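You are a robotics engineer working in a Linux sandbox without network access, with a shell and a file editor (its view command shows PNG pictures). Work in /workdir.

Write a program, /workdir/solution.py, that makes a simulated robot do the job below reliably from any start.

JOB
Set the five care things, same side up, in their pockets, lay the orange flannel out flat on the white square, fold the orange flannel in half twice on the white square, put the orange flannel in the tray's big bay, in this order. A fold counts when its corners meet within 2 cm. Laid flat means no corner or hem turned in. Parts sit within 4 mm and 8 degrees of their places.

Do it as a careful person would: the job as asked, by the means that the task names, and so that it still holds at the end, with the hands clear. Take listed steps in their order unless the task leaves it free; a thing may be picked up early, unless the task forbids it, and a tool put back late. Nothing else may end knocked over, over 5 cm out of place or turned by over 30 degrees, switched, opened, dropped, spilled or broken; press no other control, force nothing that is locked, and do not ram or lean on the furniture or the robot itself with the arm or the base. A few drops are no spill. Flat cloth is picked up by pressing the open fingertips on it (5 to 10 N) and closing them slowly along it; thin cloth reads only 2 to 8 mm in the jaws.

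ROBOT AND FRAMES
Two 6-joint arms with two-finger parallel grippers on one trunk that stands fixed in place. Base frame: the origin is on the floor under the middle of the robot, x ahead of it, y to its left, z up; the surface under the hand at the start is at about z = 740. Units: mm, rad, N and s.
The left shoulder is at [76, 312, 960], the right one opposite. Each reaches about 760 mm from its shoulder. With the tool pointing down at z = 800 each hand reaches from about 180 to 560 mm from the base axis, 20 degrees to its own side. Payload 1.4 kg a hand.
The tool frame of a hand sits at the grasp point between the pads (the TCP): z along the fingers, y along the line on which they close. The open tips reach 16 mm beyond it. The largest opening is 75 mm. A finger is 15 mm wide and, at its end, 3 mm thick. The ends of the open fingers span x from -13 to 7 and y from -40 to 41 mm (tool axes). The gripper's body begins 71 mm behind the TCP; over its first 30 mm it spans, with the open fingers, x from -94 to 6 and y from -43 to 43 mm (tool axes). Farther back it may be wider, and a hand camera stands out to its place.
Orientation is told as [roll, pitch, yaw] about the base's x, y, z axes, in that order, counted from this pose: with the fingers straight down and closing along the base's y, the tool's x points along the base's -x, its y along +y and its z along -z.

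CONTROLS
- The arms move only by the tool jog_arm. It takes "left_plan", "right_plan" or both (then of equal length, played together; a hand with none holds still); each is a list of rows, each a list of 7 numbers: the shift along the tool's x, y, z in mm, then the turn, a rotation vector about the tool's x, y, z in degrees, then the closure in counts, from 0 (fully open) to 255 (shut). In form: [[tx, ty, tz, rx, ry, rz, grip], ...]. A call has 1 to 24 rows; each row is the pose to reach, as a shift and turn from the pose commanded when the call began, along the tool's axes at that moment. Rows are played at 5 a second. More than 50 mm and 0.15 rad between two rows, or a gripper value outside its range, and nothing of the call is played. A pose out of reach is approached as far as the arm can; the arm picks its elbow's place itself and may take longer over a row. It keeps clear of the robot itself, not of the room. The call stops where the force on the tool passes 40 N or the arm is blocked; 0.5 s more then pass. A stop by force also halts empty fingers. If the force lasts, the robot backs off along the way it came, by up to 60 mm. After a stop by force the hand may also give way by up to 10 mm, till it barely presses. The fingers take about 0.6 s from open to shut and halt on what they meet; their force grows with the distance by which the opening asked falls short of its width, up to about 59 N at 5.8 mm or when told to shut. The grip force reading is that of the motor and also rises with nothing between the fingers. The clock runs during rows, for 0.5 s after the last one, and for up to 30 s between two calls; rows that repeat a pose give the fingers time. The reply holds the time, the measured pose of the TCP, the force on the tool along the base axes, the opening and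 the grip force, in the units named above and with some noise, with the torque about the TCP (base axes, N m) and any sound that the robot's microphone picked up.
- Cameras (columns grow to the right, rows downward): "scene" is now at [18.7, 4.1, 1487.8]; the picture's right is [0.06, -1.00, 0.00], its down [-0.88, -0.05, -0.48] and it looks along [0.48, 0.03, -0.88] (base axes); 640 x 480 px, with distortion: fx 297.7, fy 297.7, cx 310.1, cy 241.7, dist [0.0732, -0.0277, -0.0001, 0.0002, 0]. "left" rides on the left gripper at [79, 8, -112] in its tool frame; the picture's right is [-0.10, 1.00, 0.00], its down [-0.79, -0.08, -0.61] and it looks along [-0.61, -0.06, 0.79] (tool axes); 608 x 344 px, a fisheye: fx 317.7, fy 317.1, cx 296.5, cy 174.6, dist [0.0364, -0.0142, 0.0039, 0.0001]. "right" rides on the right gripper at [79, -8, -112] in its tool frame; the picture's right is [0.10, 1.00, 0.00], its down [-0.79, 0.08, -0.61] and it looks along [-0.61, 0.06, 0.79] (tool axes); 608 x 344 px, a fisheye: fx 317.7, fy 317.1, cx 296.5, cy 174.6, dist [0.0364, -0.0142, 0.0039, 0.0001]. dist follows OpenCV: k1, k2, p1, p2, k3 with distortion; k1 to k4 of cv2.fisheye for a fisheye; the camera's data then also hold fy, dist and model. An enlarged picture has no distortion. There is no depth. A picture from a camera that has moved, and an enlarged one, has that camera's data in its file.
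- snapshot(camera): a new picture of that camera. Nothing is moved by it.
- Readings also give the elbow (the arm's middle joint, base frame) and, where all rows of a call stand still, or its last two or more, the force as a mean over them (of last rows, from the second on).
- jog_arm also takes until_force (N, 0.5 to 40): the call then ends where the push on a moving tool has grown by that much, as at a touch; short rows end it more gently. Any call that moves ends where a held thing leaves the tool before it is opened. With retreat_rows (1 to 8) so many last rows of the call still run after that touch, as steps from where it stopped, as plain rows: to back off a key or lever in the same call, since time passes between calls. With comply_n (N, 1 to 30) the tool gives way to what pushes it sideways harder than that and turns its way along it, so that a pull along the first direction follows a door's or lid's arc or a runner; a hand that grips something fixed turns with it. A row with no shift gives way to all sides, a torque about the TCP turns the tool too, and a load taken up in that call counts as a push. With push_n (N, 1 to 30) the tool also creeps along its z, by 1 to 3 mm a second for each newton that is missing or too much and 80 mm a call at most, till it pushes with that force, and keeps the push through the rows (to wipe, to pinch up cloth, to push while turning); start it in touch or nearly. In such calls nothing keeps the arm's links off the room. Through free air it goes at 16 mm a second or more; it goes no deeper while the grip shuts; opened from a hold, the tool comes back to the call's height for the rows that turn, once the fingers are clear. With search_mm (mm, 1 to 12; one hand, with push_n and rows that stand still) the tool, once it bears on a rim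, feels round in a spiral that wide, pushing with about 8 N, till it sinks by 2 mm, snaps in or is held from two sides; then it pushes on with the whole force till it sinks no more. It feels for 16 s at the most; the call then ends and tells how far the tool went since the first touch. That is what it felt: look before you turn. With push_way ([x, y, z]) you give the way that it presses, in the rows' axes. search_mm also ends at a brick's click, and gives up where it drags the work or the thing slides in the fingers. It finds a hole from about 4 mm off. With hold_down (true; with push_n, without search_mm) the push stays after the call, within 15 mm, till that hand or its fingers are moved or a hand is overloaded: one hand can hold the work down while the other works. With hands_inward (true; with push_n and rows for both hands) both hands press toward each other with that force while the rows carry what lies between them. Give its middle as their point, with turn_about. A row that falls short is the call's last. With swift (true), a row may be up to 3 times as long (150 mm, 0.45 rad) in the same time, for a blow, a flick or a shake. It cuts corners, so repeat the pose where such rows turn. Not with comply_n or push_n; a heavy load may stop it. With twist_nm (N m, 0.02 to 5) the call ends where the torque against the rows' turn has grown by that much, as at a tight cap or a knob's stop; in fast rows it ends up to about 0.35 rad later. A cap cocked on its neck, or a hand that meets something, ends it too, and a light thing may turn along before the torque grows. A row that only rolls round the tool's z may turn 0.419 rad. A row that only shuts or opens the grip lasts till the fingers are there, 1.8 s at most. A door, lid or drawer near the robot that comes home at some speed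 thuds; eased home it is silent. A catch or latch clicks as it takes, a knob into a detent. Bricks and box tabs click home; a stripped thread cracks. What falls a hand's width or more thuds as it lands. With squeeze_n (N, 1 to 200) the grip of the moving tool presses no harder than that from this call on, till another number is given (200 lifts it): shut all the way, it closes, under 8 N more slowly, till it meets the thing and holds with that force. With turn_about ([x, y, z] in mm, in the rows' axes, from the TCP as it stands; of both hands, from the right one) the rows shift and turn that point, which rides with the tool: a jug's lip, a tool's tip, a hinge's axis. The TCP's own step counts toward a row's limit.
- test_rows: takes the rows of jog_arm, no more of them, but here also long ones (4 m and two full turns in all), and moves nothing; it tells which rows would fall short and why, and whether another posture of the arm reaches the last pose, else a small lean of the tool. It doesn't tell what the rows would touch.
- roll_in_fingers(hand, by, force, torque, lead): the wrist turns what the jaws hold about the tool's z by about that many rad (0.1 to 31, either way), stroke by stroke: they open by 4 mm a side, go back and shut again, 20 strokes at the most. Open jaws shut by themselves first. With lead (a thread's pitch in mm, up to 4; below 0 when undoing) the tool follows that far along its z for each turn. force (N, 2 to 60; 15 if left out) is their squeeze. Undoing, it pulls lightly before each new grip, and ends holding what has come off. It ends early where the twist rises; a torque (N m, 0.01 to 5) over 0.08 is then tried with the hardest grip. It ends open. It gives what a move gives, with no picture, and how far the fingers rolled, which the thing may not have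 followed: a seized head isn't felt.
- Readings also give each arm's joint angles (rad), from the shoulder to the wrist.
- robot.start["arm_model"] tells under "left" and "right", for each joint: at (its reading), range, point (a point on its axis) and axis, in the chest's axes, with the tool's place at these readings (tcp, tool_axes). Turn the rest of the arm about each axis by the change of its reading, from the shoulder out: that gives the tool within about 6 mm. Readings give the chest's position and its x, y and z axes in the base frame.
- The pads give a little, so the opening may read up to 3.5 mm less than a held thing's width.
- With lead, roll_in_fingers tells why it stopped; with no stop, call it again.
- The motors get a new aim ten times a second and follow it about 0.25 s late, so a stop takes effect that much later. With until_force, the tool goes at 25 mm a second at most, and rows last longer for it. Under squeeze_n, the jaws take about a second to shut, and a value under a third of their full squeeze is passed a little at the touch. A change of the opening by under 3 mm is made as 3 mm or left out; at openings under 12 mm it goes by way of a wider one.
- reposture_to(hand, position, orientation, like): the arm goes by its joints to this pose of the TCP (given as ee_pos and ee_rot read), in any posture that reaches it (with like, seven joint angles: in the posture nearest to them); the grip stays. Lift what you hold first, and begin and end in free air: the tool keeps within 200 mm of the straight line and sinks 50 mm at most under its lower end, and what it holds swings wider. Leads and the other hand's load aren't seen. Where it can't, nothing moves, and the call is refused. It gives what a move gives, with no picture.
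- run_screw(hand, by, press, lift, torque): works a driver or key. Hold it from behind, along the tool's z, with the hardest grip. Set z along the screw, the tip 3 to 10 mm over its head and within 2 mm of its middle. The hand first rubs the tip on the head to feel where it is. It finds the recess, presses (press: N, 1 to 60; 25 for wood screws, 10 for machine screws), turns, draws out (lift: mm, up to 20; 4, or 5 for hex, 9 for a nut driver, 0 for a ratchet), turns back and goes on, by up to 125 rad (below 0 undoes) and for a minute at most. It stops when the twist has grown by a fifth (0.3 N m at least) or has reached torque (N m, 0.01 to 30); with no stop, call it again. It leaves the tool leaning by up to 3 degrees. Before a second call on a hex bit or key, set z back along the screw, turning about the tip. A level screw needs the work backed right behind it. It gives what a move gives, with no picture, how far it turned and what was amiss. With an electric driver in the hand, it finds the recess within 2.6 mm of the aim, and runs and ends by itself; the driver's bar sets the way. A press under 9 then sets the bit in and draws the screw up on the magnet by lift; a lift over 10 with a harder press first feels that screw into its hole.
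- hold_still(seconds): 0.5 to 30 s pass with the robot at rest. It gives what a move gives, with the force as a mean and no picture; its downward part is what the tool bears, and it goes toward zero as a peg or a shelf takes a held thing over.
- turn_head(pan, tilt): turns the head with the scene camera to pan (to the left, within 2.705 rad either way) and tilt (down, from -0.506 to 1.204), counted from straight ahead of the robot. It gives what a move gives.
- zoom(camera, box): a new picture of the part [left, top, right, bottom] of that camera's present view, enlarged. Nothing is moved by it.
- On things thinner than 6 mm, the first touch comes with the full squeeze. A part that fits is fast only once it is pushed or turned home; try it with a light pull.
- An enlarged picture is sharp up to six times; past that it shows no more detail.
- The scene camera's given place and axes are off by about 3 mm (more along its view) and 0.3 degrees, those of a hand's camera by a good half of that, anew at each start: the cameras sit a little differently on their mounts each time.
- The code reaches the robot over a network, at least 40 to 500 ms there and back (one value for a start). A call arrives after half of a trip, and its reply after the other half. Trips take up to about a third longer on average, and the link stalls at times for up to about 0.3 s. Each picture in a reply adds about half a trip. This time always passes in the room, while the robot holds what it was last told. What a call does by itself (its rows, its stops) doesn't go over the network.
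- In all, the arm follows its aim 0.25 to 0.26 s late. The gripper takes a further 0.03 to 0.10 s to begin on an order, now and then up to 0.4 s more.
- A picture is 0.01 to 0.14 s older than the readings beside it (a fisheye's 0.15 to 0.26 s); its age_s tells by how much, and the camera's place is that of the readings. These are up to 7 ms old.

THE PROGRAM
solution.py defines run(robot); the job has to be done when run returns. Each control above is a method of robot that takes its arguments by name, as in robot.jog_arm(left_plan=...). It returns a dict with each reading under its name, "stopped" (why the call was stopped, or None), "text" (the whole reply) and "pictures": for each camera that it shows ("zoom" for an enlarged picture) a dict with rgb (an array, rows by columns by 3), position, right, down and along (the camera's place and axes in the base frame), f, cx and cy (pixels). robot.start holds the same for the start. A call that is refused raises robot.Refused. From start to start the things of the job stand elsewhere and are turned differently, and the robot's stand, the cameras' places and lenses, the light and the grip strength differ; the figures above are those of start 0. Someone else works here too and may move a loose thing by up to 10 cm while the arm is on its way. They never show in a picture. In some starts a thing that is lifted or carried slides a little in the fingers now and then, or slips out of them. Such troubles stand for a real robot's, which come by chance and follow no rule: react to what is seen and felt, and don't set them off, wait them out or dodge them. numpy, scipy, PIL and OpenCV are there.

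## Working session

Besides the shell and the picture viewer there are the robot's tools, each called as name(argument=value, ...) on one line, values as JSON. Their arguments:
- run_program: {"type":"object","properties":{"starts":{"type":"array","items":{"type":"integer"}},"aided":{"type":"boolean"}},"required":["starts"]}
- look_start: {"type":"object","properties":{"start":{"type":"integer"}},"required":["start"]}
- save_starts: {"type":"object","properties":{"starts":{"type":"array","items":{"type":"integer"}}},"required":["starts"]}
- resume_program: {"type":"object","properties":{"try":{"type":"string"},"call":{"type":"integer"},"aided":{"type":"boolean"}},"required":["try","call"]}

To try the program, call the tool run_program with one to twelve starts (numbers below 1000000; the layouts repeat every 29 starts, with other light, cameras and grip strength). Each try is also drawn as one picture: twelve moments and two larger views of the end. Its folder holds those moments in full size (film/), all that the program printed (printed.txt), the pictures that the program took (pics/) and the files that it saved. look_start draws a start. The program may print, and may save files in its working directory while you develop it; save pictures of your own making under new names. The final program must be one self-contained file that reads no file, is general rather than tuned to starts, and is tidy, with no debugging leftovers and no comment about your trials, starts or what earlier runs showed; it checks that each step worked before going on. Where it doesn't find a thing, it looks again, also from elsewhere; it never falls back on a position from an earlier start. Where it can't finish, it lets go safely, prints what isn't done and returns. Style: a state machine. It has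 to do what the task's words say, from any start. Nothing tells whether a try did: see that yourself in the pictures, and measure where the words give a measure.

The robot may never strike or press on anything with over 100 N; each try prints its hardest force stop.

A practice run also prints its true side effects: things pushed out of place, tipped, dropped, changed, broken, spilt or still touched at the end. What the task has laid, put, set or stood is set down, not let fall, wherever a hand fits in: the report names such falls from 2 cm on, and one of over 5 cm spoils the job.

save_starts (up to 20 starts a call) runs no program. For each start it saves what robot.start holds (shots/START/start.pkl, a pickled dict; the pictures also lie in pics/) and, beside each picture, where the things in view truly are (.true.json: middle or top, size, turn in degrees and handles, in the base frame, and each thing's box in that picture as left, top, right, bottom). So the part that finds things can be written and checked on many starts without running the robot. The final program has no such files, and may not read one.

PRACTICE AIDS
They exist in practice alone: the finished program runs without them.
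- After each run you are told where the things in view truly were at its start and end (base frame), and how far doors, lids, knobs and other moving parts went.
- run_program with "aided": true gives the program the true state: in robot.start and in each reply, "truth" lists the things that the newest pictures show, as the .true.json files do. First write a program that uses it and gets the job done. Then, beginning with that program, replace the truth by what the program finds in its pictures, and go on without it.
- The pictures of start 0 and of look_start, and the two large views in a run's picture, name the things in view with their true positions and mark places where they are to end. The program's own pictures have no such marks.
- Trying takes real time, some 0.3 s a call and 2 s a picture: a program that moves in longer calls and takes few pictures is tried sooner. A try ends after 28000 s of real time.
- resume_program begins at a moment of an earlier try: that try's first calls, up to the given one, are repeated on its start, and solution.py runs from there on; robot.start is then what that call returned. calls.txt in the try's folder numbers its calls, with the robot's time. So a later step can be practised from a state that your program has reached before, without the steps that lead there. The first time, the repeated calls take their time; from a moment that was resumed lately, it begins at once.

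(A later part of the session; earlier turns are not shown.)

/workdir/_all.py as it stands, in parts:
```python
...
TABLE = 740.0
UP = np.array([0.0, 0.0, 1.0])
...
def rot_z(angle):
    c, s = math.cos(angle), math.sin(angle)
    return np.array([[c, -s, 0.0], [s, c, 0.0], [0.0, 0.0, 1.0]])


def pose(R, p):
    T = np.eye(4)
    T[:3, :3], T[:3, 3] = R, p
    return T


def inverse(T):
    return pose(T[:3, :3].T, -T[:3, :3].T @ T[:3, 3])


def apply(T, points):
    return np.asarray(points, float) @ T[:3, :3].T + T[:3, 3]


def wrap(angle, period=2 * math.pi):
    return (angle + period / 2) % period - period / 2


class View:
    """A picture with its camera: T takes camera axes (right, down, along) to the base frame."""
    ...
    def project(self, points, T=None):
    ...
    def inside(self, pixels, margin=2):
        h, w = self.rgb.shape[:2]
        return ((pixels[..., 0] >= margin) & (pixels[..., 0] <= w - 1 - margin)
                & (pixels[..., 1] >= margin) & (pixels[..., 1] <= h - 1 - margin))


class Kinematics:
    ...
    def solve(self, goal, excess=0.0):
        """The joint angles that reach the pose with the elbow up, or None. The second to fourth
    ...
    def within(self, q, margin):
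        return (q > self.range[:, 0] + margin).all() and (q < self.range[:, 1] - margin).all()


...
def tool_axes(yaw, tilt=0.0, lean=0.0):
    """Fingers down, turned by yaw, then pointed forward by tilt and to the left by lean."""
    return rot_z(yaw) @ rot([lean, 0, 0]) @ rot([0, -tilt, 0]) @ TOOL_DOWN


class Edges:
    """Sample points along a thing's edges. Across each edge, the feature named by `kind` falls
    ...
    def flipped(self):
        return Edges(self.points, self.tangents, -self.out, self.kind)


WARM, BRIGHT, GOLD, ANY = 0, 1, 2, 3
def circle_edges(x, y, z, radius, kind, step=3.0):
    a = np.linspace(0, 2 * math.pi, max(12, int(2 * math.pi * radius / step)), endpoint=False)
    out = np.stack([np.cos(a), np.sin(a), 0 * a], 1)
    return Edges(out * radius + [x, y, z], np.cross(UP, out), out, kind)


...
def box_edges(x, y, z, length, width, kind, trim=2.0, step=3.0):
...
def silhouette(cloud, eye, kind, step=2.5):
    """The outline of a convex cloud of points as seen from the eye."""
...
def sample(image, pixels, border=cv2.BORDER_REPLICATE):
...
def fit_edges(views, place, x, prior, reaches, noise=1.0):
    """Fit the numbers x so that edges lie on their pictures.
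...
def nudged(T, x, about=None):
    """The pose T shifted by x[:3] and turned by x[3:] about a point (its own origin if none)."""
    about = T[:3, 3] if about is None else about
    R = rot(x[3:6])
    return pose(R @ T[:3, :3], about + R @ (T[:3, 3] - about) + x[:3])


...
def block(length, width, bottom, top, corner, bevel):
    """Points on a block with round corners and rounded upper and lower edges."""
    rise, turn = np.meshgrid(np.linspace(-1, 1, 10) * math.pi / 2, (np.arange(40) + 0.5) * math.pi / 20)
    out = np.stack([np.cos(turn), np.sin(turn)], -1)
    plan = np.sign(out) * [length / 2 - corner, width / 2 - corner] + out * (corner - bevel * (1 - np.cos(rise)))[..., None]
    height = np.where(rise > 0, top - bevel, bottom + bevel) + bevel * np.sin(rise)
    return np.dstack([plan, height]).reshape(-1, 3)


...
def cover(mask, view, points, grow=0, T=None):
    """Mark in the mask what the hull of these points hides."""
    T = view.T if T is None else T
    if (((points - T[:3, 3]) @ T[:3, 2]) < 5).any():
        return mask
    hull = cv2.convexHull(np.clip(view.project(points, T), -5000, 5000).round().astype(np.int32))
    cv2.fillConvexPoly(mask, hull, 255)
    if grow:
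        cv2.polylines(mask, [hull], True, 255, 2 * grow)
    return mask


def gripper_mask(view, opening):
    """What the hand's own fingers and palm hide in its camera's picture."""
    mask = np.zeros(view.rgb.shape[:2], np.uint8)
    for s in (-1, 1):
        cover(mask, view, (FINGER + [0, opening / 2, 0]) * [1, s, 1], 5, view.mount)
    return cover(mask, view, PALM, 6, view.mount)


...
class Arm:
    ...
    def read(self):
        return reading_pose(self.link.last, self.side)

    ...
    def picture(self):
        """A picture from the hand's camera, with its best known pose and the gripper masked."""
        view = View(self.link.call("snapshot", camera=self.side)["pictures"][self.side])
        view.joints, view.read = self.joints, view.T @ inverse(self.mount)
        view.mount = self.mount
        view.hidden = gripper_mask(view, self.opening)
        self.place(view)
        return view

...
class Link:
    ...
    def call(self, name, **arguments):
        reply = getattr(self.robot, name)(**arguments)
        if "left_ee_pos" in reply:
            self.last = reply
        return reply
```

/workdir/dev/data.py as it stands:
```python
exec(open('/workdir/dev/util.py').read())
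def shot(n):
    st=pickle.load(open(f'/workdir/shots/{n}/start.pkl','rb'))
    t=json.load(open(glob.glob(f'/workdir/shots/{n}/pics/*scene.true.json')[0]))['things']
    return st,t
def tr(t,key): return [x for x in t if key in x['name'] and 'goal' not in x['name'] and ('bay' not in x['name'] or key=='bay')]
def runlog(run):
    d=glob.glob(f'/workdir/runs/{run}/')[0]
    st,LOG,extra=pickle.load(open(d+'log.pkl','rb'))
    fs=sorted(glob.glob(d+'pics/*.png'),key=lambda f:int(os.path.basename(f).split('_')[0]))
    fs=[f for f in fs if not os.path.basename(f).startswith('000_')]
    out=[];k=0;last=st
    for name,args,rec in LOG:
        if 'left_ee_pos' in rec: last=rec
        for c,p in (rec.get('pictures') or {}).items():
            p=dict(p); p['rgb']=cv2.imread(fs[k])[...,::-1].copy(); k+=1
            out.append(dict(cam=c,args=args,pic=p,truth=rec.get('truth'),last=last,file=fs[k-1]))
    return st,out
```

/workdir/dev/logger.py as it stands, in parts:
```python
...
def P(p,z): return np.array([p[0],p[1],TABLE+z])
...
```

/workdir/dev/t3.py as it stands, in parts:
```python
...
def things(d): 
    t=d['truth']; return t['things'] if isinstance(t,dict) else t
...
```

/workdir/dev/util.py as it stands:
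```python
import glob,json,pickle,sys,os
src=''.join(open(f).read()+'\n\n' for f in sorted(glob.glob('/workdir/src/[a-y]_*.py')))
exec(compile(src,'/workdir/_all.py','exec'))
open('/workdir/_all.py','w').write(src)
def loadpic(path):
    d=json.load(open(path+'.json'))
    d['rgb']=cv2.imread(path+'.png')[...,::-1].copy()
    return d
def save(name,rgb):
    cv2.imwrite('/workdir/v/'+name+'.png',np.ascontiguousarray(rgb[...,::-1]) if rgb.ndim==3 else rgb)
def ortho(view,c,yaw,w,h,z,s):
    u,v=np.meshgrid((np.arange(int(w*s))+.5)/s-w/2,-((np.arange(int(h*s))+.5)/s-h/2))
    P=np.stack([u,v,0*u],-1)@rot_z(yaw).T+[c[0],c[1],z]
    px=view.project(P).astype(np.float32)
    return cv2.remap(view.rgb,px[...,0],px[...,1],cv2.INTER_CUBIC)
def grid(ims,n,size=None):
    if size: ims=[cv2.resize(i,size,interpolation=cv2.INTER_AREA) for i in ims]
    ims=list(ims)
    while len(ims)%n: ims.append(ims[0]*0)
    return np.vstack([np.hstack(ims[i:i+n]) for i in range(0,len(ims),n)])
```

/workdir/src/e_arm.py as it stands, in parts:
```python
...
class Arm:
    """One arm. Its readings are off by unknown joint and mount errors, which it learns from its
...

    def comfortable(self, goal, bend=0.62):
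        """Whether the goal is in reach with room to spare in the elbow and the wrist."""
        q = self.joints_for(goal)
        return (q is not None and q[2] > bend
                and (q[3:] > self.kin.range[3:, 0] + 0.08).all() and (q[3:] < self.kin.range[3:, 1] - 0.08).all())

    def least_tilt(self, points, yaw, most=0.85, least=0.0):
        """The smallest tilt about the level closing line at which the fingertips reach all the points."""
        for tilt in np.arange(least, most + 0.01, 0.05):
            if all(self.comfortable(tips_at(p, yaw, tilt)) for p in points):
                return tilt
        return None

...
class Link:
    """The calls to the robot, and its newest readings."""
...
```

```bash
cd /workdir && cat > src/d_shapes.py <<'E'
def flat_pose(x, y, yaw, z=TABLE):
    return pose(rot_z(yaw), [x, y, z])


def yaw_of(T):
    return math.atan2(T[1, 0], T[0, 0])


def block(length, width, bottom, top, corner, bevel):
    """Points on a block with round corners and rounded upper and lower edges."""
    rise, turn = np.meshgrid(np.linspace(-1, 1, 10) * math.pi / 2, (np.arange(40) + 0.5) * math.pi / 20)
    out = np.stack([np.cos(turn), np.sin(turn)], -1)
    inset = corner - bevel * (1 - np.cos(rise))
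    plan = np.sign(out) * [length / 2 - corner, width / 2 - corner] + out * inset[..., None]
    height = np.where(rise > 0, top - bevel, bottom + bevel) + bevel * np.sin(rise)
    return np.dstack([plan, height]).reshape(-1, 3)


def plan_distance(points, size, corner):
    """How far points lie outside a centred rectangle with round corners (negative inside)."""
    d = np.abs(points[..., :2]) - np.asarray(size[:2]) / 2 + corner
    return np.linalg.norm(np.maximum(d, 0), axis=-1) + np.minimum(d.max(-1), 0) - corner


class Kind:
    """A kind of care thing. Its frame stands in the middle of its underside.

    tint: the colour of its top against the table's (see `tints`); grip: the height to hold it at;
    pockets: the places of its pockets in the tray; parts: the convex parts whose outlines show."""

    def __init__(self, name, size, corner, tint, grip, pockets, parts=(), marks=Edges()):
        self.name, self.size, self.corner, self.tint, self.grip = name, np.array(size, float), corner, tint, grip
        self.pockets, self.parts, self.marks = pockets, parts, marks
        self.round = 2 * corner >= max(size[:2])
        self.height = self.size[2]
        self.hull = block(size[0], size[1], 0, size[2], corner, 0)[[0, 9] + np.arange(0, 400, 20)[:, None]].reshape(-1, 3)

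    def edges(self, thing, camera, above=0.0):
        eye = apply(inverse(thing), camera[:3, 3])
        edges = self.marks if eye[2] > self.height + 12 else Edges()
        for cloud, kind, darker, low, high in self.parts:
            outline = silhouette(cloud, eye, kind)
            outline = outline[(outline.points[:, 2] >= max(low, above)) & (outline.points[:, 2] <= high)]
            edges += outline.flipped() if darker else outline
        return edges


TIN = Kind("wax tin", (54, 54, 26), 27, (0.59, -0.37, -0.72), 21, [(66, 69), (66, -69)],
           marks=circle_edges(0, 0, 26, 24.7, WARM) + circle_edges(0, 0, 26, 22.9, BRIGHT)
           + circle_edges(0, 0, 26, 21.4, BRIGHT).flipped())
JAR = Kind("cream jar", (43, 43, 48), 21.5, (0.21, -0.19, -0.9), 37, [(66, 0)],
           [(block(43, 43, 38, 48, 21.5, 0), BRIGHT, True, 0, 50), (block(42.6, 42.6, 0, 38, 21.3, 0), ANY, False, 5, 33)])
ERASER = Kind("crepe eraser", (34, 50, 28), 4, (0.36, -0.59, 0.4), 22, [(133, 69.4)],
              [(block(34, 50, 0, 28, 4, 4), GOLD, False, -1, 30)])
BRUSH = Kind("welt brush", (36, 112, 37), 12, (0.45, -0.56, 0.12), 28, [(133, -37.4)],
             [(block(36, 112, 17, 37, 12, 5), GOLD, False, 0, 40)])
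KINDS = (ERASER, TIN, BRUSH, JAR)

TRAY_SIZE, TRAY_TOP, POCKET_FLOOR, BAY_FLOOR = (332.0, 220.0), 22.0, 9.5, 5.0
TRAY_TINT, CLOTH_TINT = (0.57, -0.49, -0.5), (0.74, -0.89, -0.2)
BAY_CENTRE, BAY_SIZE = np.array([-66.0, 0.0, 0.0]), (184.0, 204.0)
TRAY_RIMS = (circle_edges(66, 69, TRAY_TOP, 28.2, BRIGHT) + circle_edges(66, -69, TRAY_TOP, 28.2, BRIGHT)
             + circle_edges(66, 0, TRAY_TOP, 22.8, BRIGHT) + box_edges(133, 69.4, TRAY_TOP, 37, 53, BRIGHT)
             + box_edges(133, -37.4, TRAY_TOP, 39, 115, BRIGHT)
             + box_edges(BAY_CENTRE[0], 0, TRAY_TOP, *BAY_SIZE, BRIGHT)).flipped()
SQUARE_OUTER, SQUARE_INNER = 330.0, 316.0
TAPE = (box_edges(0, 0, 0, SQUARE_OUTER, SQUARE_OUTER, BRIGHT, step=6)
        + box_edges(0, 0, 0, SQUARE_INNER, SQUARE_INNER, BRIGHT, step=6).flipped())

# One finger (y counted from its pad) and the palm, in the tool's frame.
FINGER = np.array([[6.5, 0, 16], [6.5, 3, 16], [-2, 0, 16], [-2, 3, 16], [-14, 0, 0], [-14, 5, 0],
                   [6.5, 0, -68], [6.5, 28, -68], [-62, 0, -68], [-62, 28, -68]], float)
PALM = np.array([[x, y, z] for x in (-94, 13) for y in (-66, 0, 66) for z in (-66, -100)], float)


def tray_edges(tray, camera):
    eye = apply(inverse(tray), camera[:3, 3])
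    outline = box_edges(0, 0, TRAY_TOP, *TRAY_SIZE, WARM, trim=9)
    outline.points[((eye - outline.points) * outline.out).sum(1) > 0, 2] = 0
    return TRAY_RIMS + outline


def cover(mask, view, points, grow=0, T=None):
    """Mark in the mask what the hull of these points hides."""
    T = view.T if T is None else T
    if (((points - T[:3, 3]) @ T[:3, 2]) < 5).any():
        return mask
    hull = cv2.convexHull(np.clip(view.project(points, T), -5000, 5000).round().astype(np.int32))
    cv2.fillConvexPoly(mask, hull, 255)
    if grow:
        cv2.polylines(mask, [hull], True, 255, 2 * grow)
    return mask


def gripper_mask(view, opening):
    """What the hand's own fingers and palm hide in its camera's picture."""
    mask = np.zeros(view.rgb.shape[:2], np.uint8)
    for s in (-1, 1):
        cover(mask, view, (FINGER + [0, opening / 2, 0]) * [1, s, 1], 5, view.mount)
    return cover(mask, view, PALM, 6, view.mount)
E
cat > src/f_scene.py <<'E'
def table_colour(view, otherwise=None):
    """The log colour of the blue table in a picture, if it shows enough of it."""
    colours = np.log(view.rgb[::3, ::3].reshape(-1, 3) + 4.0)
    blue = colours[(colours[:, 2] - colours[:, 0] > 0.25) & (colours[:, 1] > 3.4)]
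    return np.median(blue, 0) if len(blue) > 1500 or otherwise is None else otherwise


def tints(view):
    """Red against green, blue against green and brightness, as logs, less those of the table."""
    if not hasattr(view, "tints"):
        c = np.log(cv2.GaussianBlur(view.rgb.astype(np.float32), (0, 0), 0.7) + 4) - np.float32(view.table)
        view.tints = np.dstack([c[..., 0] - c[..., 1], c[..., 2] - c[..., 1], c[..., 1]])
    return view.tints


def likeness(colours, tint, spread=(0.08, 0.09, 0.35)):
    return np.exp(-0.5 * (((colours - np.float32(tint)) / np.float32(spread)) ** 2).sum(-1))


def ground_grid(low, high, z, step):
    x, y = np.meshgrid(np.arange(low[0], high[0], step), np.arange(low[1], high[1], step), indexing="ij")
    return np.dstack([x, y, np.full_like(x, z)])


def from_above(view, image, grid):
    """What an image of the view shows at the points of a grid; nought where they are out of sight."""
    pixels = view.project(grid)
    seen = view.inside(pixels, 0) & ((grid - view.T[:3, 3]) @ view.T[:3, 2] > 0)
    values = sample(image, pixels)
    values[~seen] = 0
    return values


def best_places(image, grid, size, corner, yaws, count, band=(-np.inf, -1.0), ring=(3.0, 11.0)):
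    """Where a rounded rectangle is best filled (in a band of distances from its outline) and ringed by nothing."""
    step = grid[1, 0, 0] - grid[0, 0, 0]
    half = step * math.ceil((math.hypot(*size[:2]) / 2 + ring[1]) / step)
    patch = ground_grid((-half, -half), (half + step / 2, half + step / 2), 0, step)
    scores = []
    for yaw in yaws:
        d = plan_distance(patch @ rot_z(yaw), size, corner)
        inner, outer = (d > band[0]) & (d < band[1]), (d > ring[0]) & (d < ring[1])
        kernel = np.float32(inner / inner.sum() - 0.8 * outer / outer.sum())
        scores.append(cv2.filter2D(image, -1, kernel, borderType=cv2.BORDER_CONSTANT))
    score, turn, places = np.max(scores, 0), np.argmax(scores, 0), []
    for _ in range(count):
        i = np.unravel_index(score.argmax(), score.shape)
        places.append((float(score[i]), grid[i][0], grid[i][1], yaws[turn[i]]))
        score[np.linalg.norm(grid - grid[i], axis=-1) < max(size[:2]) * 0.6] = -1
    return places


def likely_places(view, kind, low, high, count, base=0.0, step=2.0):
    """Poses within a region at which the picture has the colour and shape of the kind's top."""
    grid = ground_grid(low, high, TABLE + base + kind.height - 2, step)
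    image = likeness(from_above(view, tints(view), grid), kind.tint)
    yaws = [0.0] if kind.round else np.arange(0, math.pi, math.pi / 24)
    return [flat_pose(x, y, yaw, TABLE + base)
            for score, x, y, yaw in best_places(image, grid, kind.size - 3, kind.corner - 1.5, yaws, count) if score > 0.06]


def fit_thing(view, kind, guess, spread=(6, 6, 0.01, 1e-4, 1e-4, 0.15), reach=5.0, above=0.0):
    """Fit a thing's pose to a picture; gives the pose and how well it matches (0 to 1)."""
    scale = view.f[0] / np.linalg.norm(guess[:3, 3] - view.T[:3, 3])
    reaches = [max(1.0, scale * reach * share) for share in (1, 0.7, 0.5, 0.3, 0.2, 0.12, 0.1)]
    views = [(view, lambda thing, camera: kind.edges(thing, camera, above), getattr(view, "hidden", None))]
    middle = apply(guess, [0, 0, kind.grip])
    x, _, share, count = fit_edges(views, lambda x, i: (nudged(guess, x, middle), view.T), np.zeros(6),
                                   lambda x: x / spread, reaches)
    T = nudged(guess, x, middle)
    top = ground_grid((-0.3, -0.3), (0.31, 0.31), 1, 0.1).reshape(-1, 3) * kind.size
    colour = np.median(from_above(view, tints(view), apply(T, top)), 0)
    tint = min(1.0, 2 * float(likeness(colour, kind.tint, (0.13, 0.13, 0.6))))
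    return T, share * tint * min(1.0, count / 25)


class Head:
    """The scene camera."""

    TABLE_LOW, TABLE_HIGH = (150.0, -720.0), (900.0, 720.0)

    def __init__(self, link):
        self.link, self.error, self.wide = link, np.eye(4), None

    def overview(self):
        self.wide = View(self.link.call("snapshot", camera="scene")["pictures"]["scene"])
        self.wide.T = self.error @ self.wide.T
        self.wide.table = table_colour(self.wide)
        return self.wide

    def close_up(self, points):
        """An enlarged picture that shows all these points."""
        pixels = self.wide.project(np.asarray(points, float))
        low, high = pixels.min(0), pixels.max(0)
        half = min(79, math.ceil(max(14, *((high - low) / [8, 6] + 1)))) * np.array([4, 3])
        middle = np.clip((low + high) / 2, half, [640, 480] - half).round()
        box = [int(v) for v in (*(middle - half), *(middle + half))]
        view = View(self.link.call("zoom", camera="scene", box=box)["pictures"]["zoom"])
        view.T, view.table = self.error @ view.T, self.wide.table
        return view

    def close_up_of(self, T, size, margin=20):
        return self.close_up(apply(T, [[x * (size[0] / 2 + margin), y * (size[1] / 2 + margin), 10]
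                                       for x in (-1, 1) for y in (-1, 1)]))

    def guess_tray(self):
        grid = ground_grid(self.TABLE_LOW, self.TABLE_HIGH, TABLE + 14, 5.0)
        image = likeness(from_above(self.wide, tints(self.wide), grid), TRAY_TINT, (0.09, 0.12, 0.5))
        _, x, y, yaw = best_places(image, grid, TRAY_SIZE, 8, np.radians(np.arange(0, 180, 3.0)), 1, ring=(5, 25))[0]
        return flat_pose(x, y, yaw)

    def guess_square(self):
        grid = ground_grid(self.TABLE_LOW, self.TABLE_HIGH, TABLE, 4.0)
        bright = cv2.morphologyEx(np.log(self.wide.rgb.min(2) + np.float32(4)), cv2.MORPH_TOPHAT, np.ones((7, 7)))
        image = np.minimum(from_above(self.wide, bright, grid), 0.5)
        size = (SQUARE_OUTER, SQUARE_OUTER)
        _, x, y, yaw = best_places(image, grid, size, 0, np.radians(np.arange(-45, 45, 2.5)), 1, (-9, 2), (8, 16))[0]
        return flat_pose(x, y, yaw)

    @staticmethod
    def fit_flat(view, model, guess, reaches=(16, 12, 8, 6, 4, 3, 2, 1.5, 1), hidden=None):
        start = np.array([guess[0, 3], guess[1, 3], yaw_of(guess)])
        x, _, share, _ = fit_edges([(view, model, hidden)], lambda x, i: (flat_pose(*x), view.T), start,
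                                   lambda x: (x - start) / [20, 20, 0.2], reaches)
        return flat_pose(*x), share

    def find_tray(self):
        """The tray's pose, how well it matches, and the picture it was fitted in."""
        guess = self.guess_tray()
        view = self.close_up_of(guess, TRAY_SIZE, 30)
        fits = [self.fit_flat(view, tray_edges, guess @ pose(rot_z(turn), [0, 0, 0])) for turn in (0, math.pi)]
        return (*max(fits, key=lambda fit: fit[1]), view)

    def find_fixtures(self):
        """The poses of the tray and of the square, or None. Their known sizes correct the camera's tilt and height."""
        self.overview()
        tray, tray_share, tray_view = self.find_tray()
        square = self.guess_square()
        square_view = self.close_up_of(square, (SQUARE_OUTER, SQUARE_OUTER), 30)
        square, square_share = self.fit_flat(square_view, lambda *_: TAPE, square, (8, 6, 4, 3, 2, 1.5, 1))
        if tray_share < 0.45 or square_share < 0.4:
            return None
        views = [(tray_view, tray_edges, None), (square_view, lambda *_: TAPE, None)]
        start = np.array([*tray[:2, 3], yaw_of(tray), *square[:2, 3], yaw_of(square), 0, 0, 0])
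        pivot = (tray[:3, 3] + square[:3, 3]) / 2

        def camera_error(x):
            return nudged(np.eye(4), [0, 0, x[6], x[7], x[8], 0], pivot)

        x = fit_edges(views, lambda x, i: (flat_pose(*x[3 * i:3 * i + 3]), camera_error(x) @ views[i][0].T), start,
                      lambda x: (x - start) / [10, 10, 0.1, 10, 10, 0.1, 4, 0.005, 0.005], (2, 1.5, 1, 1))[0]
        self.error = camera_error(x) @ self.error
        return flat_pose(*x[:3]), flat_pose(*x[3:6])
E
cat > /tmp/t.py <<'E'
exec(open('/workdir/dev/data.py').read())
KEY={'tin':TIN,'jar':JAR,'brush':BRUSH,'eraser':ERASER}
t0=time.time()
for n in range(29):
    st,t=shot(n); h=Head(None); h.wide=v=View(st['pictures']['scene']); v.table=table_colour(v)
    s=f'{n}'
    for T,x,per in((h.guess_tray(),tr(t,'tray')[0],180),(h.guess_square(),tr(t,'square')[0],90)):
        s+=f" ({np.linalg.norm(T[:2,3]-x.get('centre',x.get('top'))[:2]):.0f},{wrap(math.degrees(yaw_of(T))-x['yaw'],per):.0f})"
    for k,kind in KEY.items():
        c=likely_places(v,kind,h.TABLE_LOW,h.TABLE_HIGH,5)
        s+=f' {k}[{len(c)}]'
        for x in tr(t,k):
            d=[np.linalg.norm(T[:2,3]-x['centre'][:2]) for T in c]+[99]; i=int(np.argmin(d))
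            s+=f' #{i}:{d[i]:.0f}'+(f",{wrap(math.degrees(yaw_of(c[i]))-x['yaw'],180):.0f}" if not kind.round and i<len(c) else '') if d[i]<25 else ' MISS'
    print(s)
print((time.time()-t0)/29)
E
python3 /tmp/t.py
```

```text
0 (5,0) (4,0) tin[5] #0:5 #1:4 jar[5] #0:3 brush[5] #0:4,2 eraser[5] #0:11,-2
1 (9,-1) (9,0) tin[5] #1:10 #0:3 jar[5] #0:13 brush[4] #0:9,-4 eraser[5] #0:8,-2
2 (6,1) (4,0) tin[5] #0:4 #1:4 jar[5] #0:2 brush[4] #0:2,0 eraser[5] #0:2,3
3 (2,0) (3,0) tin[5] #0:8 #2:3 jar[5] #0:1 brush[5] #0:2,-4 eraser[5] #0:3,6
4 (1,-3) (21,0) tin[5] #0:5 MISS jar[5] #0:4 brush[4] #0:3,-5 eraser[5] #0:2,10
5 (4,1) (4,0) tin[5] #0:4 #1:4 jar[5] #0:7 brush[5] #0:8,2 eraser[5] #0:11,-1
6 (4,1) (4,0) tin[5] #0:4 #1:4 jar[5] #0:10 brush[4] #0:10,-4 eraser[5] #0:6,4
7 (3,-1) (2,0) tin[5] #0:6 MISS jar[5] #0:2 brush[4] #0:0,-2 eraser[5] #0:7,-1
8 (1,0) (7,0) tin[5] MISS #0:4 jar[5] #0:8 brush[5] #0:7,2 eraser[5] #0:9,0
9 (5,-1) (4,0) tin[5] #1:4 #0:4 jar[5] #0:1 brush[4] #0:4,0 eraser[5] #0:8,-2
10 (6,2) (5,0) tin[5] #0:13 #1:7 jar[5] #0:6 brush[4] #0:7,-2 eraser[5] #0:6,9
11 (9,-1) (7,0) tin[5] #0:4 #1:11 jar[5] #0:1 brush[4] #0:1,2 eraser[5] #0:7,-3
12 (3,3) (1,0) tin[5] #0:2 #1:3 jar[5] #0:5 brush[5] #0:5,-2 eraser[5] #0:9,-4
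13 (2,0) (6,0) tin[5] #1:7 #0:2 jar[5] #0:1 brush[4] #0:0,-2 eraser[5] #0:6,4
14 (8,0) (3,0) tin[5] MISS #0:3 jar[5] #0:4 brush[4] #0:6,2 eraser[5] #0:6,2
15 (7,-1) (8,0) tin[5] #0:9 #1:6 jar[5] #0:6 brush[5] #0:4,4 eraser[5] #0:9,-3
16 (4,1) (6,0) tin[5] #0:2 #1:7 jar[5] #0:4 brush[4] #0:5,4 eraser[5] #0:14,-1
17 (1,-1) (3,0) tin[5] #1:3 #0:4 jar[5] #0:5 brush[5] #0:4,-3 eraser[5] #0:7,-2
18 (6,1) (26,0) tin[5] #0:10 #1:8 jar[5] #2:9 brush[4] #0:10,2 eraser[5] #0:11,-6
19 (7,1) (6,0) tin[5] #0:8 #1:6 jar[5] #0:3 brush[5] #0:3,-4 eraser[5] #0:4,5
20 (5,1) (4,0) tin[5] #1:6 #0:6 jar[5] #0:1 brush[4] #0:0,0 eraser[5] #0:3,1
21 (25,-11) (21,0) tin[5] #0:12 #1:5 jar[5] #0:4 brush[5] #0:1,4 eraser[5] #0:3,1
22 (7,2) (6,0) tin[5] #3:7 #0:5 jar[5] MISS brush[4] #0:1,2 eraser[5] #0:6,4
23 (4,1) (6,0) tin[5] #0:6 #1:4 jar[5] #0:10 brush[5] #0:13,6 eraser[5] #0:6,8
24 (8,0) (25,0) tin[5] #0:6 #1:5 jar[5] #0:4 brush[5] #0:12,-2 eraser[5] #0:9,0
25 (15,8) (2,0) tin[5] #2:3 #0:4 jar[5] #0:10 brush[1] MISS eraser[4] #0:2,2
26 (5,1) (5,0) tin[5] #1:3 #0:6 jar[5] #0:3 brush[4] #0:5,-2 eraser[5] #0:3,10
27 (3,2) (2,0) tin[5] #1:6 #0:2 jar[5] #0:9 brush[5] #0:10,0 eraser[5] #0:8,2
28 (9,-1) (7,0) tin[5] #0:7 #2:9 jar[5] #0:4 brush[4] #0:3,-2 eraser[5] #0:10,2
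1.72765170294663
```

```bash
cd /workdir && grep -n -A3 "^BODY" dev/logger.py | cut -c1-260; python3 - <<'E'
exec(open('/workdir/dev/data.py').read())
for n in (4,18,21,24,7,14):
    st,t=shot(n); print(n,st['head pan, tilt'],np.round(st['left_ee_pos']),np.round(st['right_ee_pos']),np.round(st['left_ee_rot'],1),np.round(st['right_ee_rot'],1))
H=np.array([shot(n)[0]['head pan, tilt'] for n in range(29)]); print(H.min(0),H.max(0))
Z=np.array([shot(n)[0][s+'_ee_pos'] for n in range(29) for s in('left','right')]); print(np.abs(Z).min(0),np.abs(Z).max(0))
E
cat dev/fake.py | head -40
```

```text
465:BODY=np.vstack([PALM,[[x,y,z] for x in(60,102) for y in(-28,28) for z in (-95,-135)]])
466-def book(b,C,op=55,a=68,F=10,beta=10,delta=18,lean=41,tilt=22,lift=135,run=150,allow=4,length=122,show=True,tow=0,strip=False):
467-    L,R,link=b.L,b.R,b.link
468-    r,l=(C[0]+C[1])/2,(C[2]+C[3])/2; u=unit((l-r)*[1,1,0]); a0=math.atan2(u[1],u[0]); m=(r+l)/2; h=np.linalg.norm(l-r)/2
4 [0.021, 1.107] [ 301.  145. 1010.] [323. -90. 959.] [-0. -0. -0.] [ 0. -0.  0.]
18 [0.014, 1.082] [ 301.  146. 1027.] [ 279. -434.  958.] [-0. -0. -0.] [-0.  0. -0.]
21 [-0.086, 1.094] [309. 127. 998.] [ 254. -104. 1021.] [-0. -0. -0.] [ 0. -0.  0.]
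24 [0.028, 1.112] [ 284.  176. 1005.] [ 272. -447.  959.] [-0. -0. -0.] [-0.  0. -0.]
7 [0.082, 1.063] [261. 460. 958.] [ 303. -142.  959.] [0. 0. 0.] [ 0. -0.  0.]
14 [0.016, 1.019] [311. 125. 959.] [ 312. -539.  959.] [-0. -0. -0.] [-0.  0. -0.]
[-0.154  0.946] [0.127 1.201]
[238.5  90.1 955.6] [ 357.9  539.4 1027.1]
class FakeRobot:
    def __init__(s,n=0): s.start=pickle.load(open(f'/workdir/shots/{n}/start.pkl','rb'))
```

```bash
cd /workdir && cat > src/g_plan.py <<'E'
PAD = np.array([1.5, 0.0, 9.0])
PLATFORM_EDGE, PLATFORM_TOP = 160.0, 895.0
HAND_BODY = np.array([[x, y, z] for x in (-94, -40, 13) for y in (-60, -30, 0, 30, 60) for z in (-68, -100)]
                     + [[x, y, z] for x in (60, 102) for y in (-28, 0, 28) for z in (-95, -135)]
                     + [[x, y, z] for x in (-85, -5) for y in (-40, 40) for z in (-130, -170)], float)
FINGER_SKIN = np.array([[x, y, z] for z, back, thick in ((16, -2, 3), (8, -8, 4), (0, -14, 5), (-12, -22, 9),
                                                        (-25, -31, 14), (-45, -46, 20))
                        for x in (6.5, (6.5 + back) / 2, back) for y in (0, thick)], float)


def hand_points(opening):
    finger = FINGER_SKIN + [0, opening / 2, 0]
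    return np.vstack([finger, finger * [1, -1, 1], HAND_BODY])


class Thing:
    """One care thing: its kind, its pose, and the pocket that it sits in, if any."""

    def __init__(self, kind, T, pocket=None):
        self.kind, self.T, self.pocket = kind, T, pocket


class Table:
    """What is known to lie on the table."""

    def __init__(self, tray, square):
        self.tray, self.square, self.things = tray, square, []
        self.cloth = None

    def pocket_pose(self, pocket):
        return self.tray @ pose(np.eye(3), [*pocket, POCKET_FLOOR])

    def free_pockets(self, kind):
        return [p for p in kind.pockets if all(thing.pocket != p for thing in self.things)]

    def solids(self, skip=None):
        """Everything on the table as upright blocks: pose, size and corner radius."""
        solids = [(t.T, t.kind.size, t.kind.corner) for t in self.things if t is not skip]
        if skip is not self.tray:
            solids.append((self.tray, (*TRAY_SIZE, TRAY_TOP), 8.0))
        return solids + ([] if self.cloth is None else [(*self.cloth, 0.0)])

    def clearance(self, points, skip=None):
        """How far the nearest of the points is from the table, the robot's platform and all solids."""
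        gap = np.minimum(points[:, 2] - TABLE, np.maximum(points[:, 0] - PLATFORM_EDGE, points[:, 2] - PLATFORM_TOP))
        for T, size, corner in self.solids(skip):
            local = (points - T[:3, 3]) @ T[:3, :3]
            gap = np.minimum(gap, np.maximum(plan_distance(local, size, corner), local[:, 2] - size[2]))
        return gap.min()

    def room(self, points, skip=None):
        """How far the nearest of the points is, sideways, from all solids."""
        return min(plan_distance((points - T[:3, 3]) @ T[:3, :3], size, corner).min()
                   for T, size, corner in self.solids(skip))


class Grasp:
    """A way to hold a thing: the jaws close across one of its two level axes and are tilted about it."""

    TILTS = (0.0, 0.12, -0.12, 0.24, -0.24, 0.36, -0.36, 0.46, 0.54, 0.62, 0.7, 0.77, 0.84)
    SPARE_TO_TAKE, SPARE_TO_LEAVE, BACK = 21.0, 9.0, 45.0

    def __init__(self, kind, across, tilt):
        self.kind, self.across, self.tilt, self.width = kind, across, tilt, kind.size[across]

    @classmethod
    def all(cls, kind):
        return [cls(kind, across, tilt) for tilt in cls.TILTS
                for across in ((0,) if kind.round or kind.size[1] > 60 else (0, 1))]

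    def headings(self, arm, T):
        if self.kind.round:
            return arm.bearing(T[:3, 3]) + np.radians([0, 15, -15, 30, -30, 50, -50, 70, -70, 90, -90])
        return yaw_of(T) + (1 - self.across) * math.pi / 2 + np.array([0, math.pi])

    def tool(self, T, heading, back=0.0, rise=0.0):
        R = tool_axes(heading, self.tilt)
        return pose(R, apply(T, [0, 0, self.kind.grip]) + UP * rise - R @ (PAD + [0, 0, back]))

    def cost(self, table, arm, thing, T, heading, leaving):
        """How awkward it is to take or leave the thing at the pose T; None if it can't be done."""
        tool, away = self.tool(T, heading), self.tool(T, heading, self.BACK, 10)
        joints = [arm.easy_joints(goal) for goal in (tool, away, self.tool(T, heading, 0, 50 if leaving else 60))]
        if any(q is None for q in joints):
            return None
        points = hand_points(self.width + (self.SPARE_TO_LEAVE if leaving else self.SPARE_TO_TAKE))
        on_tray = plan_distance(apply(inverse(table.tray), T[:3, 3]), TRAY_SIZE, 8) < 0
        lifted = pose(np.eye(3), UP * (9 if on_tray else 0))
        gap = min(table.clearance(apply(goal, points), thing) for goal in (lifted @ tool, away))
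        if gap < 3:
            return None
        roll, bend = abs(wrap(heading - arm.bearing(T[:3, 3]))), joints[0][2]
        return 0.15 * roll ** 2 + 2.5 * max(0, 1.0 - bend) ** 2 + (max(0, 12 - gap) / 7) ** 2

    def best_heading(self, table, arm, thing, T, leaving):
        options = [(self.cost(table, arm, thing, T, heading, leaving), heading) for heading in self.headings(arm, T)]
        return min((option for option in options if option[0] is not None), default=None)


class Leg:
    """One arm takes a thing and sets it down: in a pocket, or on the table for the next leg."""

    def __init__(self, cost, arm, thing, grasp, take, goal, leave, pocket):
        self.cost, self.arm, self.thing, self.grasp = cost, arm, thing, grasp
        self.take, self.goal, self.leave, self.pocket = take, goal, leave, pocket


class Planner:
    """Finds the easiest way to get a thing into a pocket."""

    RELAY_COST = 1.0

    def __init__(self, table, arms):
        self.table, self.arms, self.known = table, arms, {}

    def berths(self, arm, thing, T, leaving):
        """For each grasp that works at the pose, its cost and the hand's heading."""
        key = (arm.side, id(thing), T.round(1).tobytes(), leaving)
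        if key not in self.known:
            near = np.linalg.norm(T[:2, 3] - arm.kin.foot) < 720
            options = [g.best_heading(self.table, arm, thing, T, leaving) if near else None for g in Grasp.all(thing.kind)]
            self.known[key] = options
        return self.known[key]

    def leg(self, thing, start, goal, pocket=None):
        legs = []
        for arm in self.arms:
            takes = self.berths(arm, thing, start, False)
            leaves = self.berths(arm, thing, goal, True) if any(takes) else []
            for grasp, take, leave in zip(Grasp.all(thing.kind), takes, leaves):
                if take and leave:
                    cost = take[0] + leave[0] + 0.2 * grasp.across + grasp.tilt ** 2 * (8 if pocket else 2)
                    legs.append(Leg(cost, arm, thing, grasp, take[1], goal, leave[1], pocket))
        return min(legs, key=lambda leg: leg.cost, default=None)

    def relay_poses(self, thing, goal):
        """Free places on the table from which the thing could go on, the handiest first."""
        taker = min(self.arms, key=lambda arm: np.linalg.norm(goal[:2, 3] - arm.kin.foot))
        giver = min(self.arms, key=lambda arm: np.linalg.norm(thing.T[:2, 3] - arm.kin.foot))
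        poses = []
        for x, y, z in ground_grid((250, -480), (620, 481), TABLE, 30.0).reshape(-1, 3):
            bearings = [arm.bearing((x, y)) for arm in (giver, taker)]
            for turn in (0.0,) if thing.kind.round else (0.0, 0.5, -0.5):
                T = flat_pose(x, y, np.mean(bearings) + math.pi / 2 + turn)
                room = self.table.room(apply(T, thing.kind.hull), thing)
                if room > 18:
                    reach = [np.linalg.norm(T[:2, 3] - arm.kin.foot) for arm in (giver, taker)]
                    strain = sum((max(0, abs(r - 400) - 60) / 100) ** 2 for r in reach)
                    poses.append((strain + (max(0, 50 - room) / 30) ** 2 + 0.3 * abs(turn) + x / 5000, len(poses), T))
        poses = [T for _, _, T in sorted(poses)]
        return poses[:3] + poses[3:40:4] + poses[40:200:20]

    def first_leg(self, thing, pocket):
        """The first leg of the easiest way to the pocket, with the cost of the whole way; or None."""
        goal = self.table.pocket_pose(pocket)
        best = self.leg(thing, thing.T, goal, pocket)
        possible = (any(any(self.berths(arm, thing, goal, True)) for arm in self.arms)
                    and any(any(self.berths(arm, thing, thing.T, False)) for arm in self.arms))
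        if possible and (best is None or best.cost > self.RELAY_COST):
            found = 0
            for T in self.relay_poses(thing, goal):
                first = self.leg(thing, thing.T, T)
                second = first and self.leg(thing, T, goal, pocket)
                if second:
                    first.cost += second.cost + self.RELAY_COST
                    best = first if best is None or first.cost < best.cost else best
                    found += 1
                    if found == 4:
                        break
        return best
E
python3 - <<'E'
s=open('/workdir/src/e_arm.py').read()
a=s.index('    def comfortable'); b=s.index('    def least_tilt')
s=s[:a]+'''    def bearing(self, point):
        return math.atan2(point[1] - self.kin.foot[1], point[0] - self.kin.foot[0])

    def easy_joints(self, goal, bend=0.55):
        """The joint angles at the goal if it is in reach with room to spare in the elbow and the wrist."""
        q = self.kin.solve(pose(goal[:3, :3], goal[:3, 3] - self.errors[6:9]))
        if q is None:
            return None
        q = q - self.errors[:6]
        return q if q[2] > bend and self.kin.within(q, 0.07) else None

    def comfortable(self, goal, bend=0.62):
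        return self.easy_joints(goal, bend) is not None

'''+s[b:]
open('/workdir/src/e_arm.py','w').write(s)
E
cat >> dev/data.py <<'E'
KEY={'tin':TIN,'jar':JAR,'brush':BRUSH,'eraser':ERASER}
class FakeRobot:
    def __init__(s,st): s.start=st
def true_table(t):
    x=tr(t,'tray')[0]; tb=Table(flat_pose(*x['centre'][:2],math.radians(x['yaw'])),flat_pose(*tr(t,'square')[0]['top'][:2],0))
    for k,kind in KEY.items():
        for x in tr(t,k): tb.things.append(Thing(kind,flat_pose(*x['centre'][:2],math.radians(x['yaw']))))
    c=np.array(tr(t,'orange')[0]['own_corners'],np.float32)[:,:2]; (cx,cy),(w,h),a=cv2.minAreaRect(c.copy())
    tb.cloth=(flat_pose(cx,cy,math.radians(a)),(w+6,h+6,18))
    return tb
def fake_arms(st):
    link=Link(FakeRobot(st)); return [Arm(link,'left'),Arm(link,'right')]
E
cat > /tmp/t.py <<'E'
exec(open('/workdir/dev/data.py').read())
from multiprocessing import Pool
def one(n):
    st,t=shot(n); arms=fake_arms(st); tb=true_table(t); s=f'{n}'; t0=time.time()
    for th in sorted(tb.things,key=lambda th:KINDS.index(th.kind)):
        s+=' |'+th.kind.name.split()[1][:2]
        for _ in range(3):
            p=Planner(tb,arms); legs=[l for l in [p.first_leg(th,k) for k in tb.free_pockets(th.kind)] if l]
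            if not legs:
                s+=' NOTAKE' if not any(any(p.berths(a,th,th.T,False)) for a in arms) else ' NOPLACE'
                th.pocket=tb.free_pockets(th.kind)[0]; th.T=tb.pocket_pose(th.pocket); break
            l=min(legs,key=lambda l:l.cost); th.T=l.goal; th.pocket=l.pocket
            s+=f' {l.arm.side[0].upper()}{l.grasp.tilt*57.3:.0f}'+('x' if l.grasp.across else '')
            if l.pocket: s+=f' c{l.cost:.1f}'; break
    return s+f' {time.time()-t0:.0f}s'
print(os.cpu_count())
with Pool(4) as P: print('\n'.join(P.map(one,range(29))))
E
OMP_NUM_THREADS=1 python3 /tmp/t.py
```

```text
2
0 |er NOTAKE |ti L0 R0 c0.0 |ti R0 c0.5 |br NOTAKE |ja L14 R0 c0.0 10s
1 |er R0 c0.2 |ti L31 R7 c0.2 |ti R26 c1.9 |br L-7 R7 c0.4 |ja L7 R14 c0.6 20s
2 |er R0 c0.2 |ti L0 R0 c0.0 |ti R26 c1.9 |br L7 R21 c1.1 |ja L31 R14 c0.5 23s
3 |er R14 c0.7 |ti L48 R0 c0.0 |ti R0 c0.1 |br L14 c0.8 |ja L0 R0 c0.0 13s
4 |er R7x c0.4 |ti L0 c0.5 |ti R21 c1.2 |br L48 c6.6 |ja L0 R0 c0.0 14s
5 |er R7 c0.2 |ti L26 R0 c0.0 |ti R26 c1.9 |br L0 R26 c2.3 |ja L0 R0 c0.4 23s
6 |er R0x c0.3 |ti L0 c0.0 |ti R31 R0 c0.0 |br NOTAKE |ja L26 R0 c0.0 13s
7 |er R0x c0.3 |ti L0 R0 c0.0 |ti R26 R0 c0.1 |br L0 R0 c0.2 |ja L31 R0 c0.0 18s
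8 |er R7 c0.4 |ti L21 R0 c0.0 |ti R0 c0.0 |br L0 R0 c0.3 |ja L0 R0 c0.0 14s
9 |er R0x c0.2 |ti L0 c0.4 |ti R40 R0 c0.1 |br L7 c0.2 |ja L0 R0 c0.0 15s
10 |er R21 R21x c1.9 |ti L14 R0 c0.2 |ti R7 c0.3 |br NOPLACE |ja L31 R7 c0.1 15s
11 |er R40x R0 c0.0 |ti L0 R0 c0.0 |ti R21 c1.2 |br L-14 c1.4 |ja L21 R7 c0.1 22s
12 |er R0x c0.4 |ti L0 R0 c0.0 |ti R26 R0 c0.0 |br L0 R0 c0.4 |ja L14 R0 c0.0 18s
13 |er NOTAKE |ti L36 R0 c0.0 |ti R0 c0.0 |br L0 R0 c0.5 |ja L0 R0 c0.0 13s
14 |er R21 c1.4 |ti L0 R0 c0.0 |ti R0 c0.0 |br L14 c0.6 |ja L0 R0 c0.0 14s
15 |er NOPLACE |ti L31 R36 c3.5 |ti R40 c4.2 |br NOPLACE |ja L0 R40 c3.9 23s
16 |er R0x c0.4 |ti L36 R0 c0.0 |ti NOTAKE |br L31 R0 c0.3 |ja L0 R0 c0.0 13s
17 |er R14x c0.9 |ti L21 R0 c0.0 |ti R0 c0.1 |br L0 R0 c0.6 |ja L14 R0 c0.0 13s
18 |er R0 c0.2 |ti L14 R7 c0.3 |ti R14 c0.7 |br L0 R0 c0.4 |ja L7 R14 c0.5 13s
19 |er R0 c0.1 |ti L26 R0 c0.0 |ti R0 c0.0 |br L0 c0.2 |ja L26 R0 c0.0 13s
20 |er R26 c2.0 |ti L26 R0 c0.0 |ti R26 c2.0 |br L0 R7 c0.2 |ja L7 R14 c0.5 24s
21 |er R48x c6.1 |ti L31 R31 c2.6 |ti R31 c2.7 |br NOPLACE |ja L14 R31 c2.4 28s
22 |er R21x c1.4 |ti L0 R14 c0.7 |ti R31 c2.7 |br L0 R0 c0.3 |ja L0 R21 c1.2 28s
23 |er R31x R0 c0.3 |ti L14 c0.6 |ti R40 R0 c0.0 |br L44 L14 c0.5 |ja L7 R0 c0.0 18s
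24 |er NOPLACE |ti L7 R7 c0.3 |ti R31 c2.5 |br L48 R44 c4.9 |ja L0 R21 c1.0 28s
25 |er R-7 c1.0 |ti L0 R0 c0.0 |ti R7 c0.2 |br NOTAKE |ja L0 R0 c0.0 10s
26 |er R36x c3.5 |ti L0 R7 c0.3 |ti R21 c1.2 |br NOPLACE |ja L0 R14 c0.5 21s
27 |er R0 R21 c1.1 |ti L31 R0 c0.0 |ti R21 c1.2 |br L0 R0 c0.1 |ja L26 R0 c0.1 17s
28 |er R0x c0.3 |ti L0 R21 c1.2 |ti R-21 R26 c2.0 |br L7 R7 c0.5 |ja L7 R21 c1.1 16s
```

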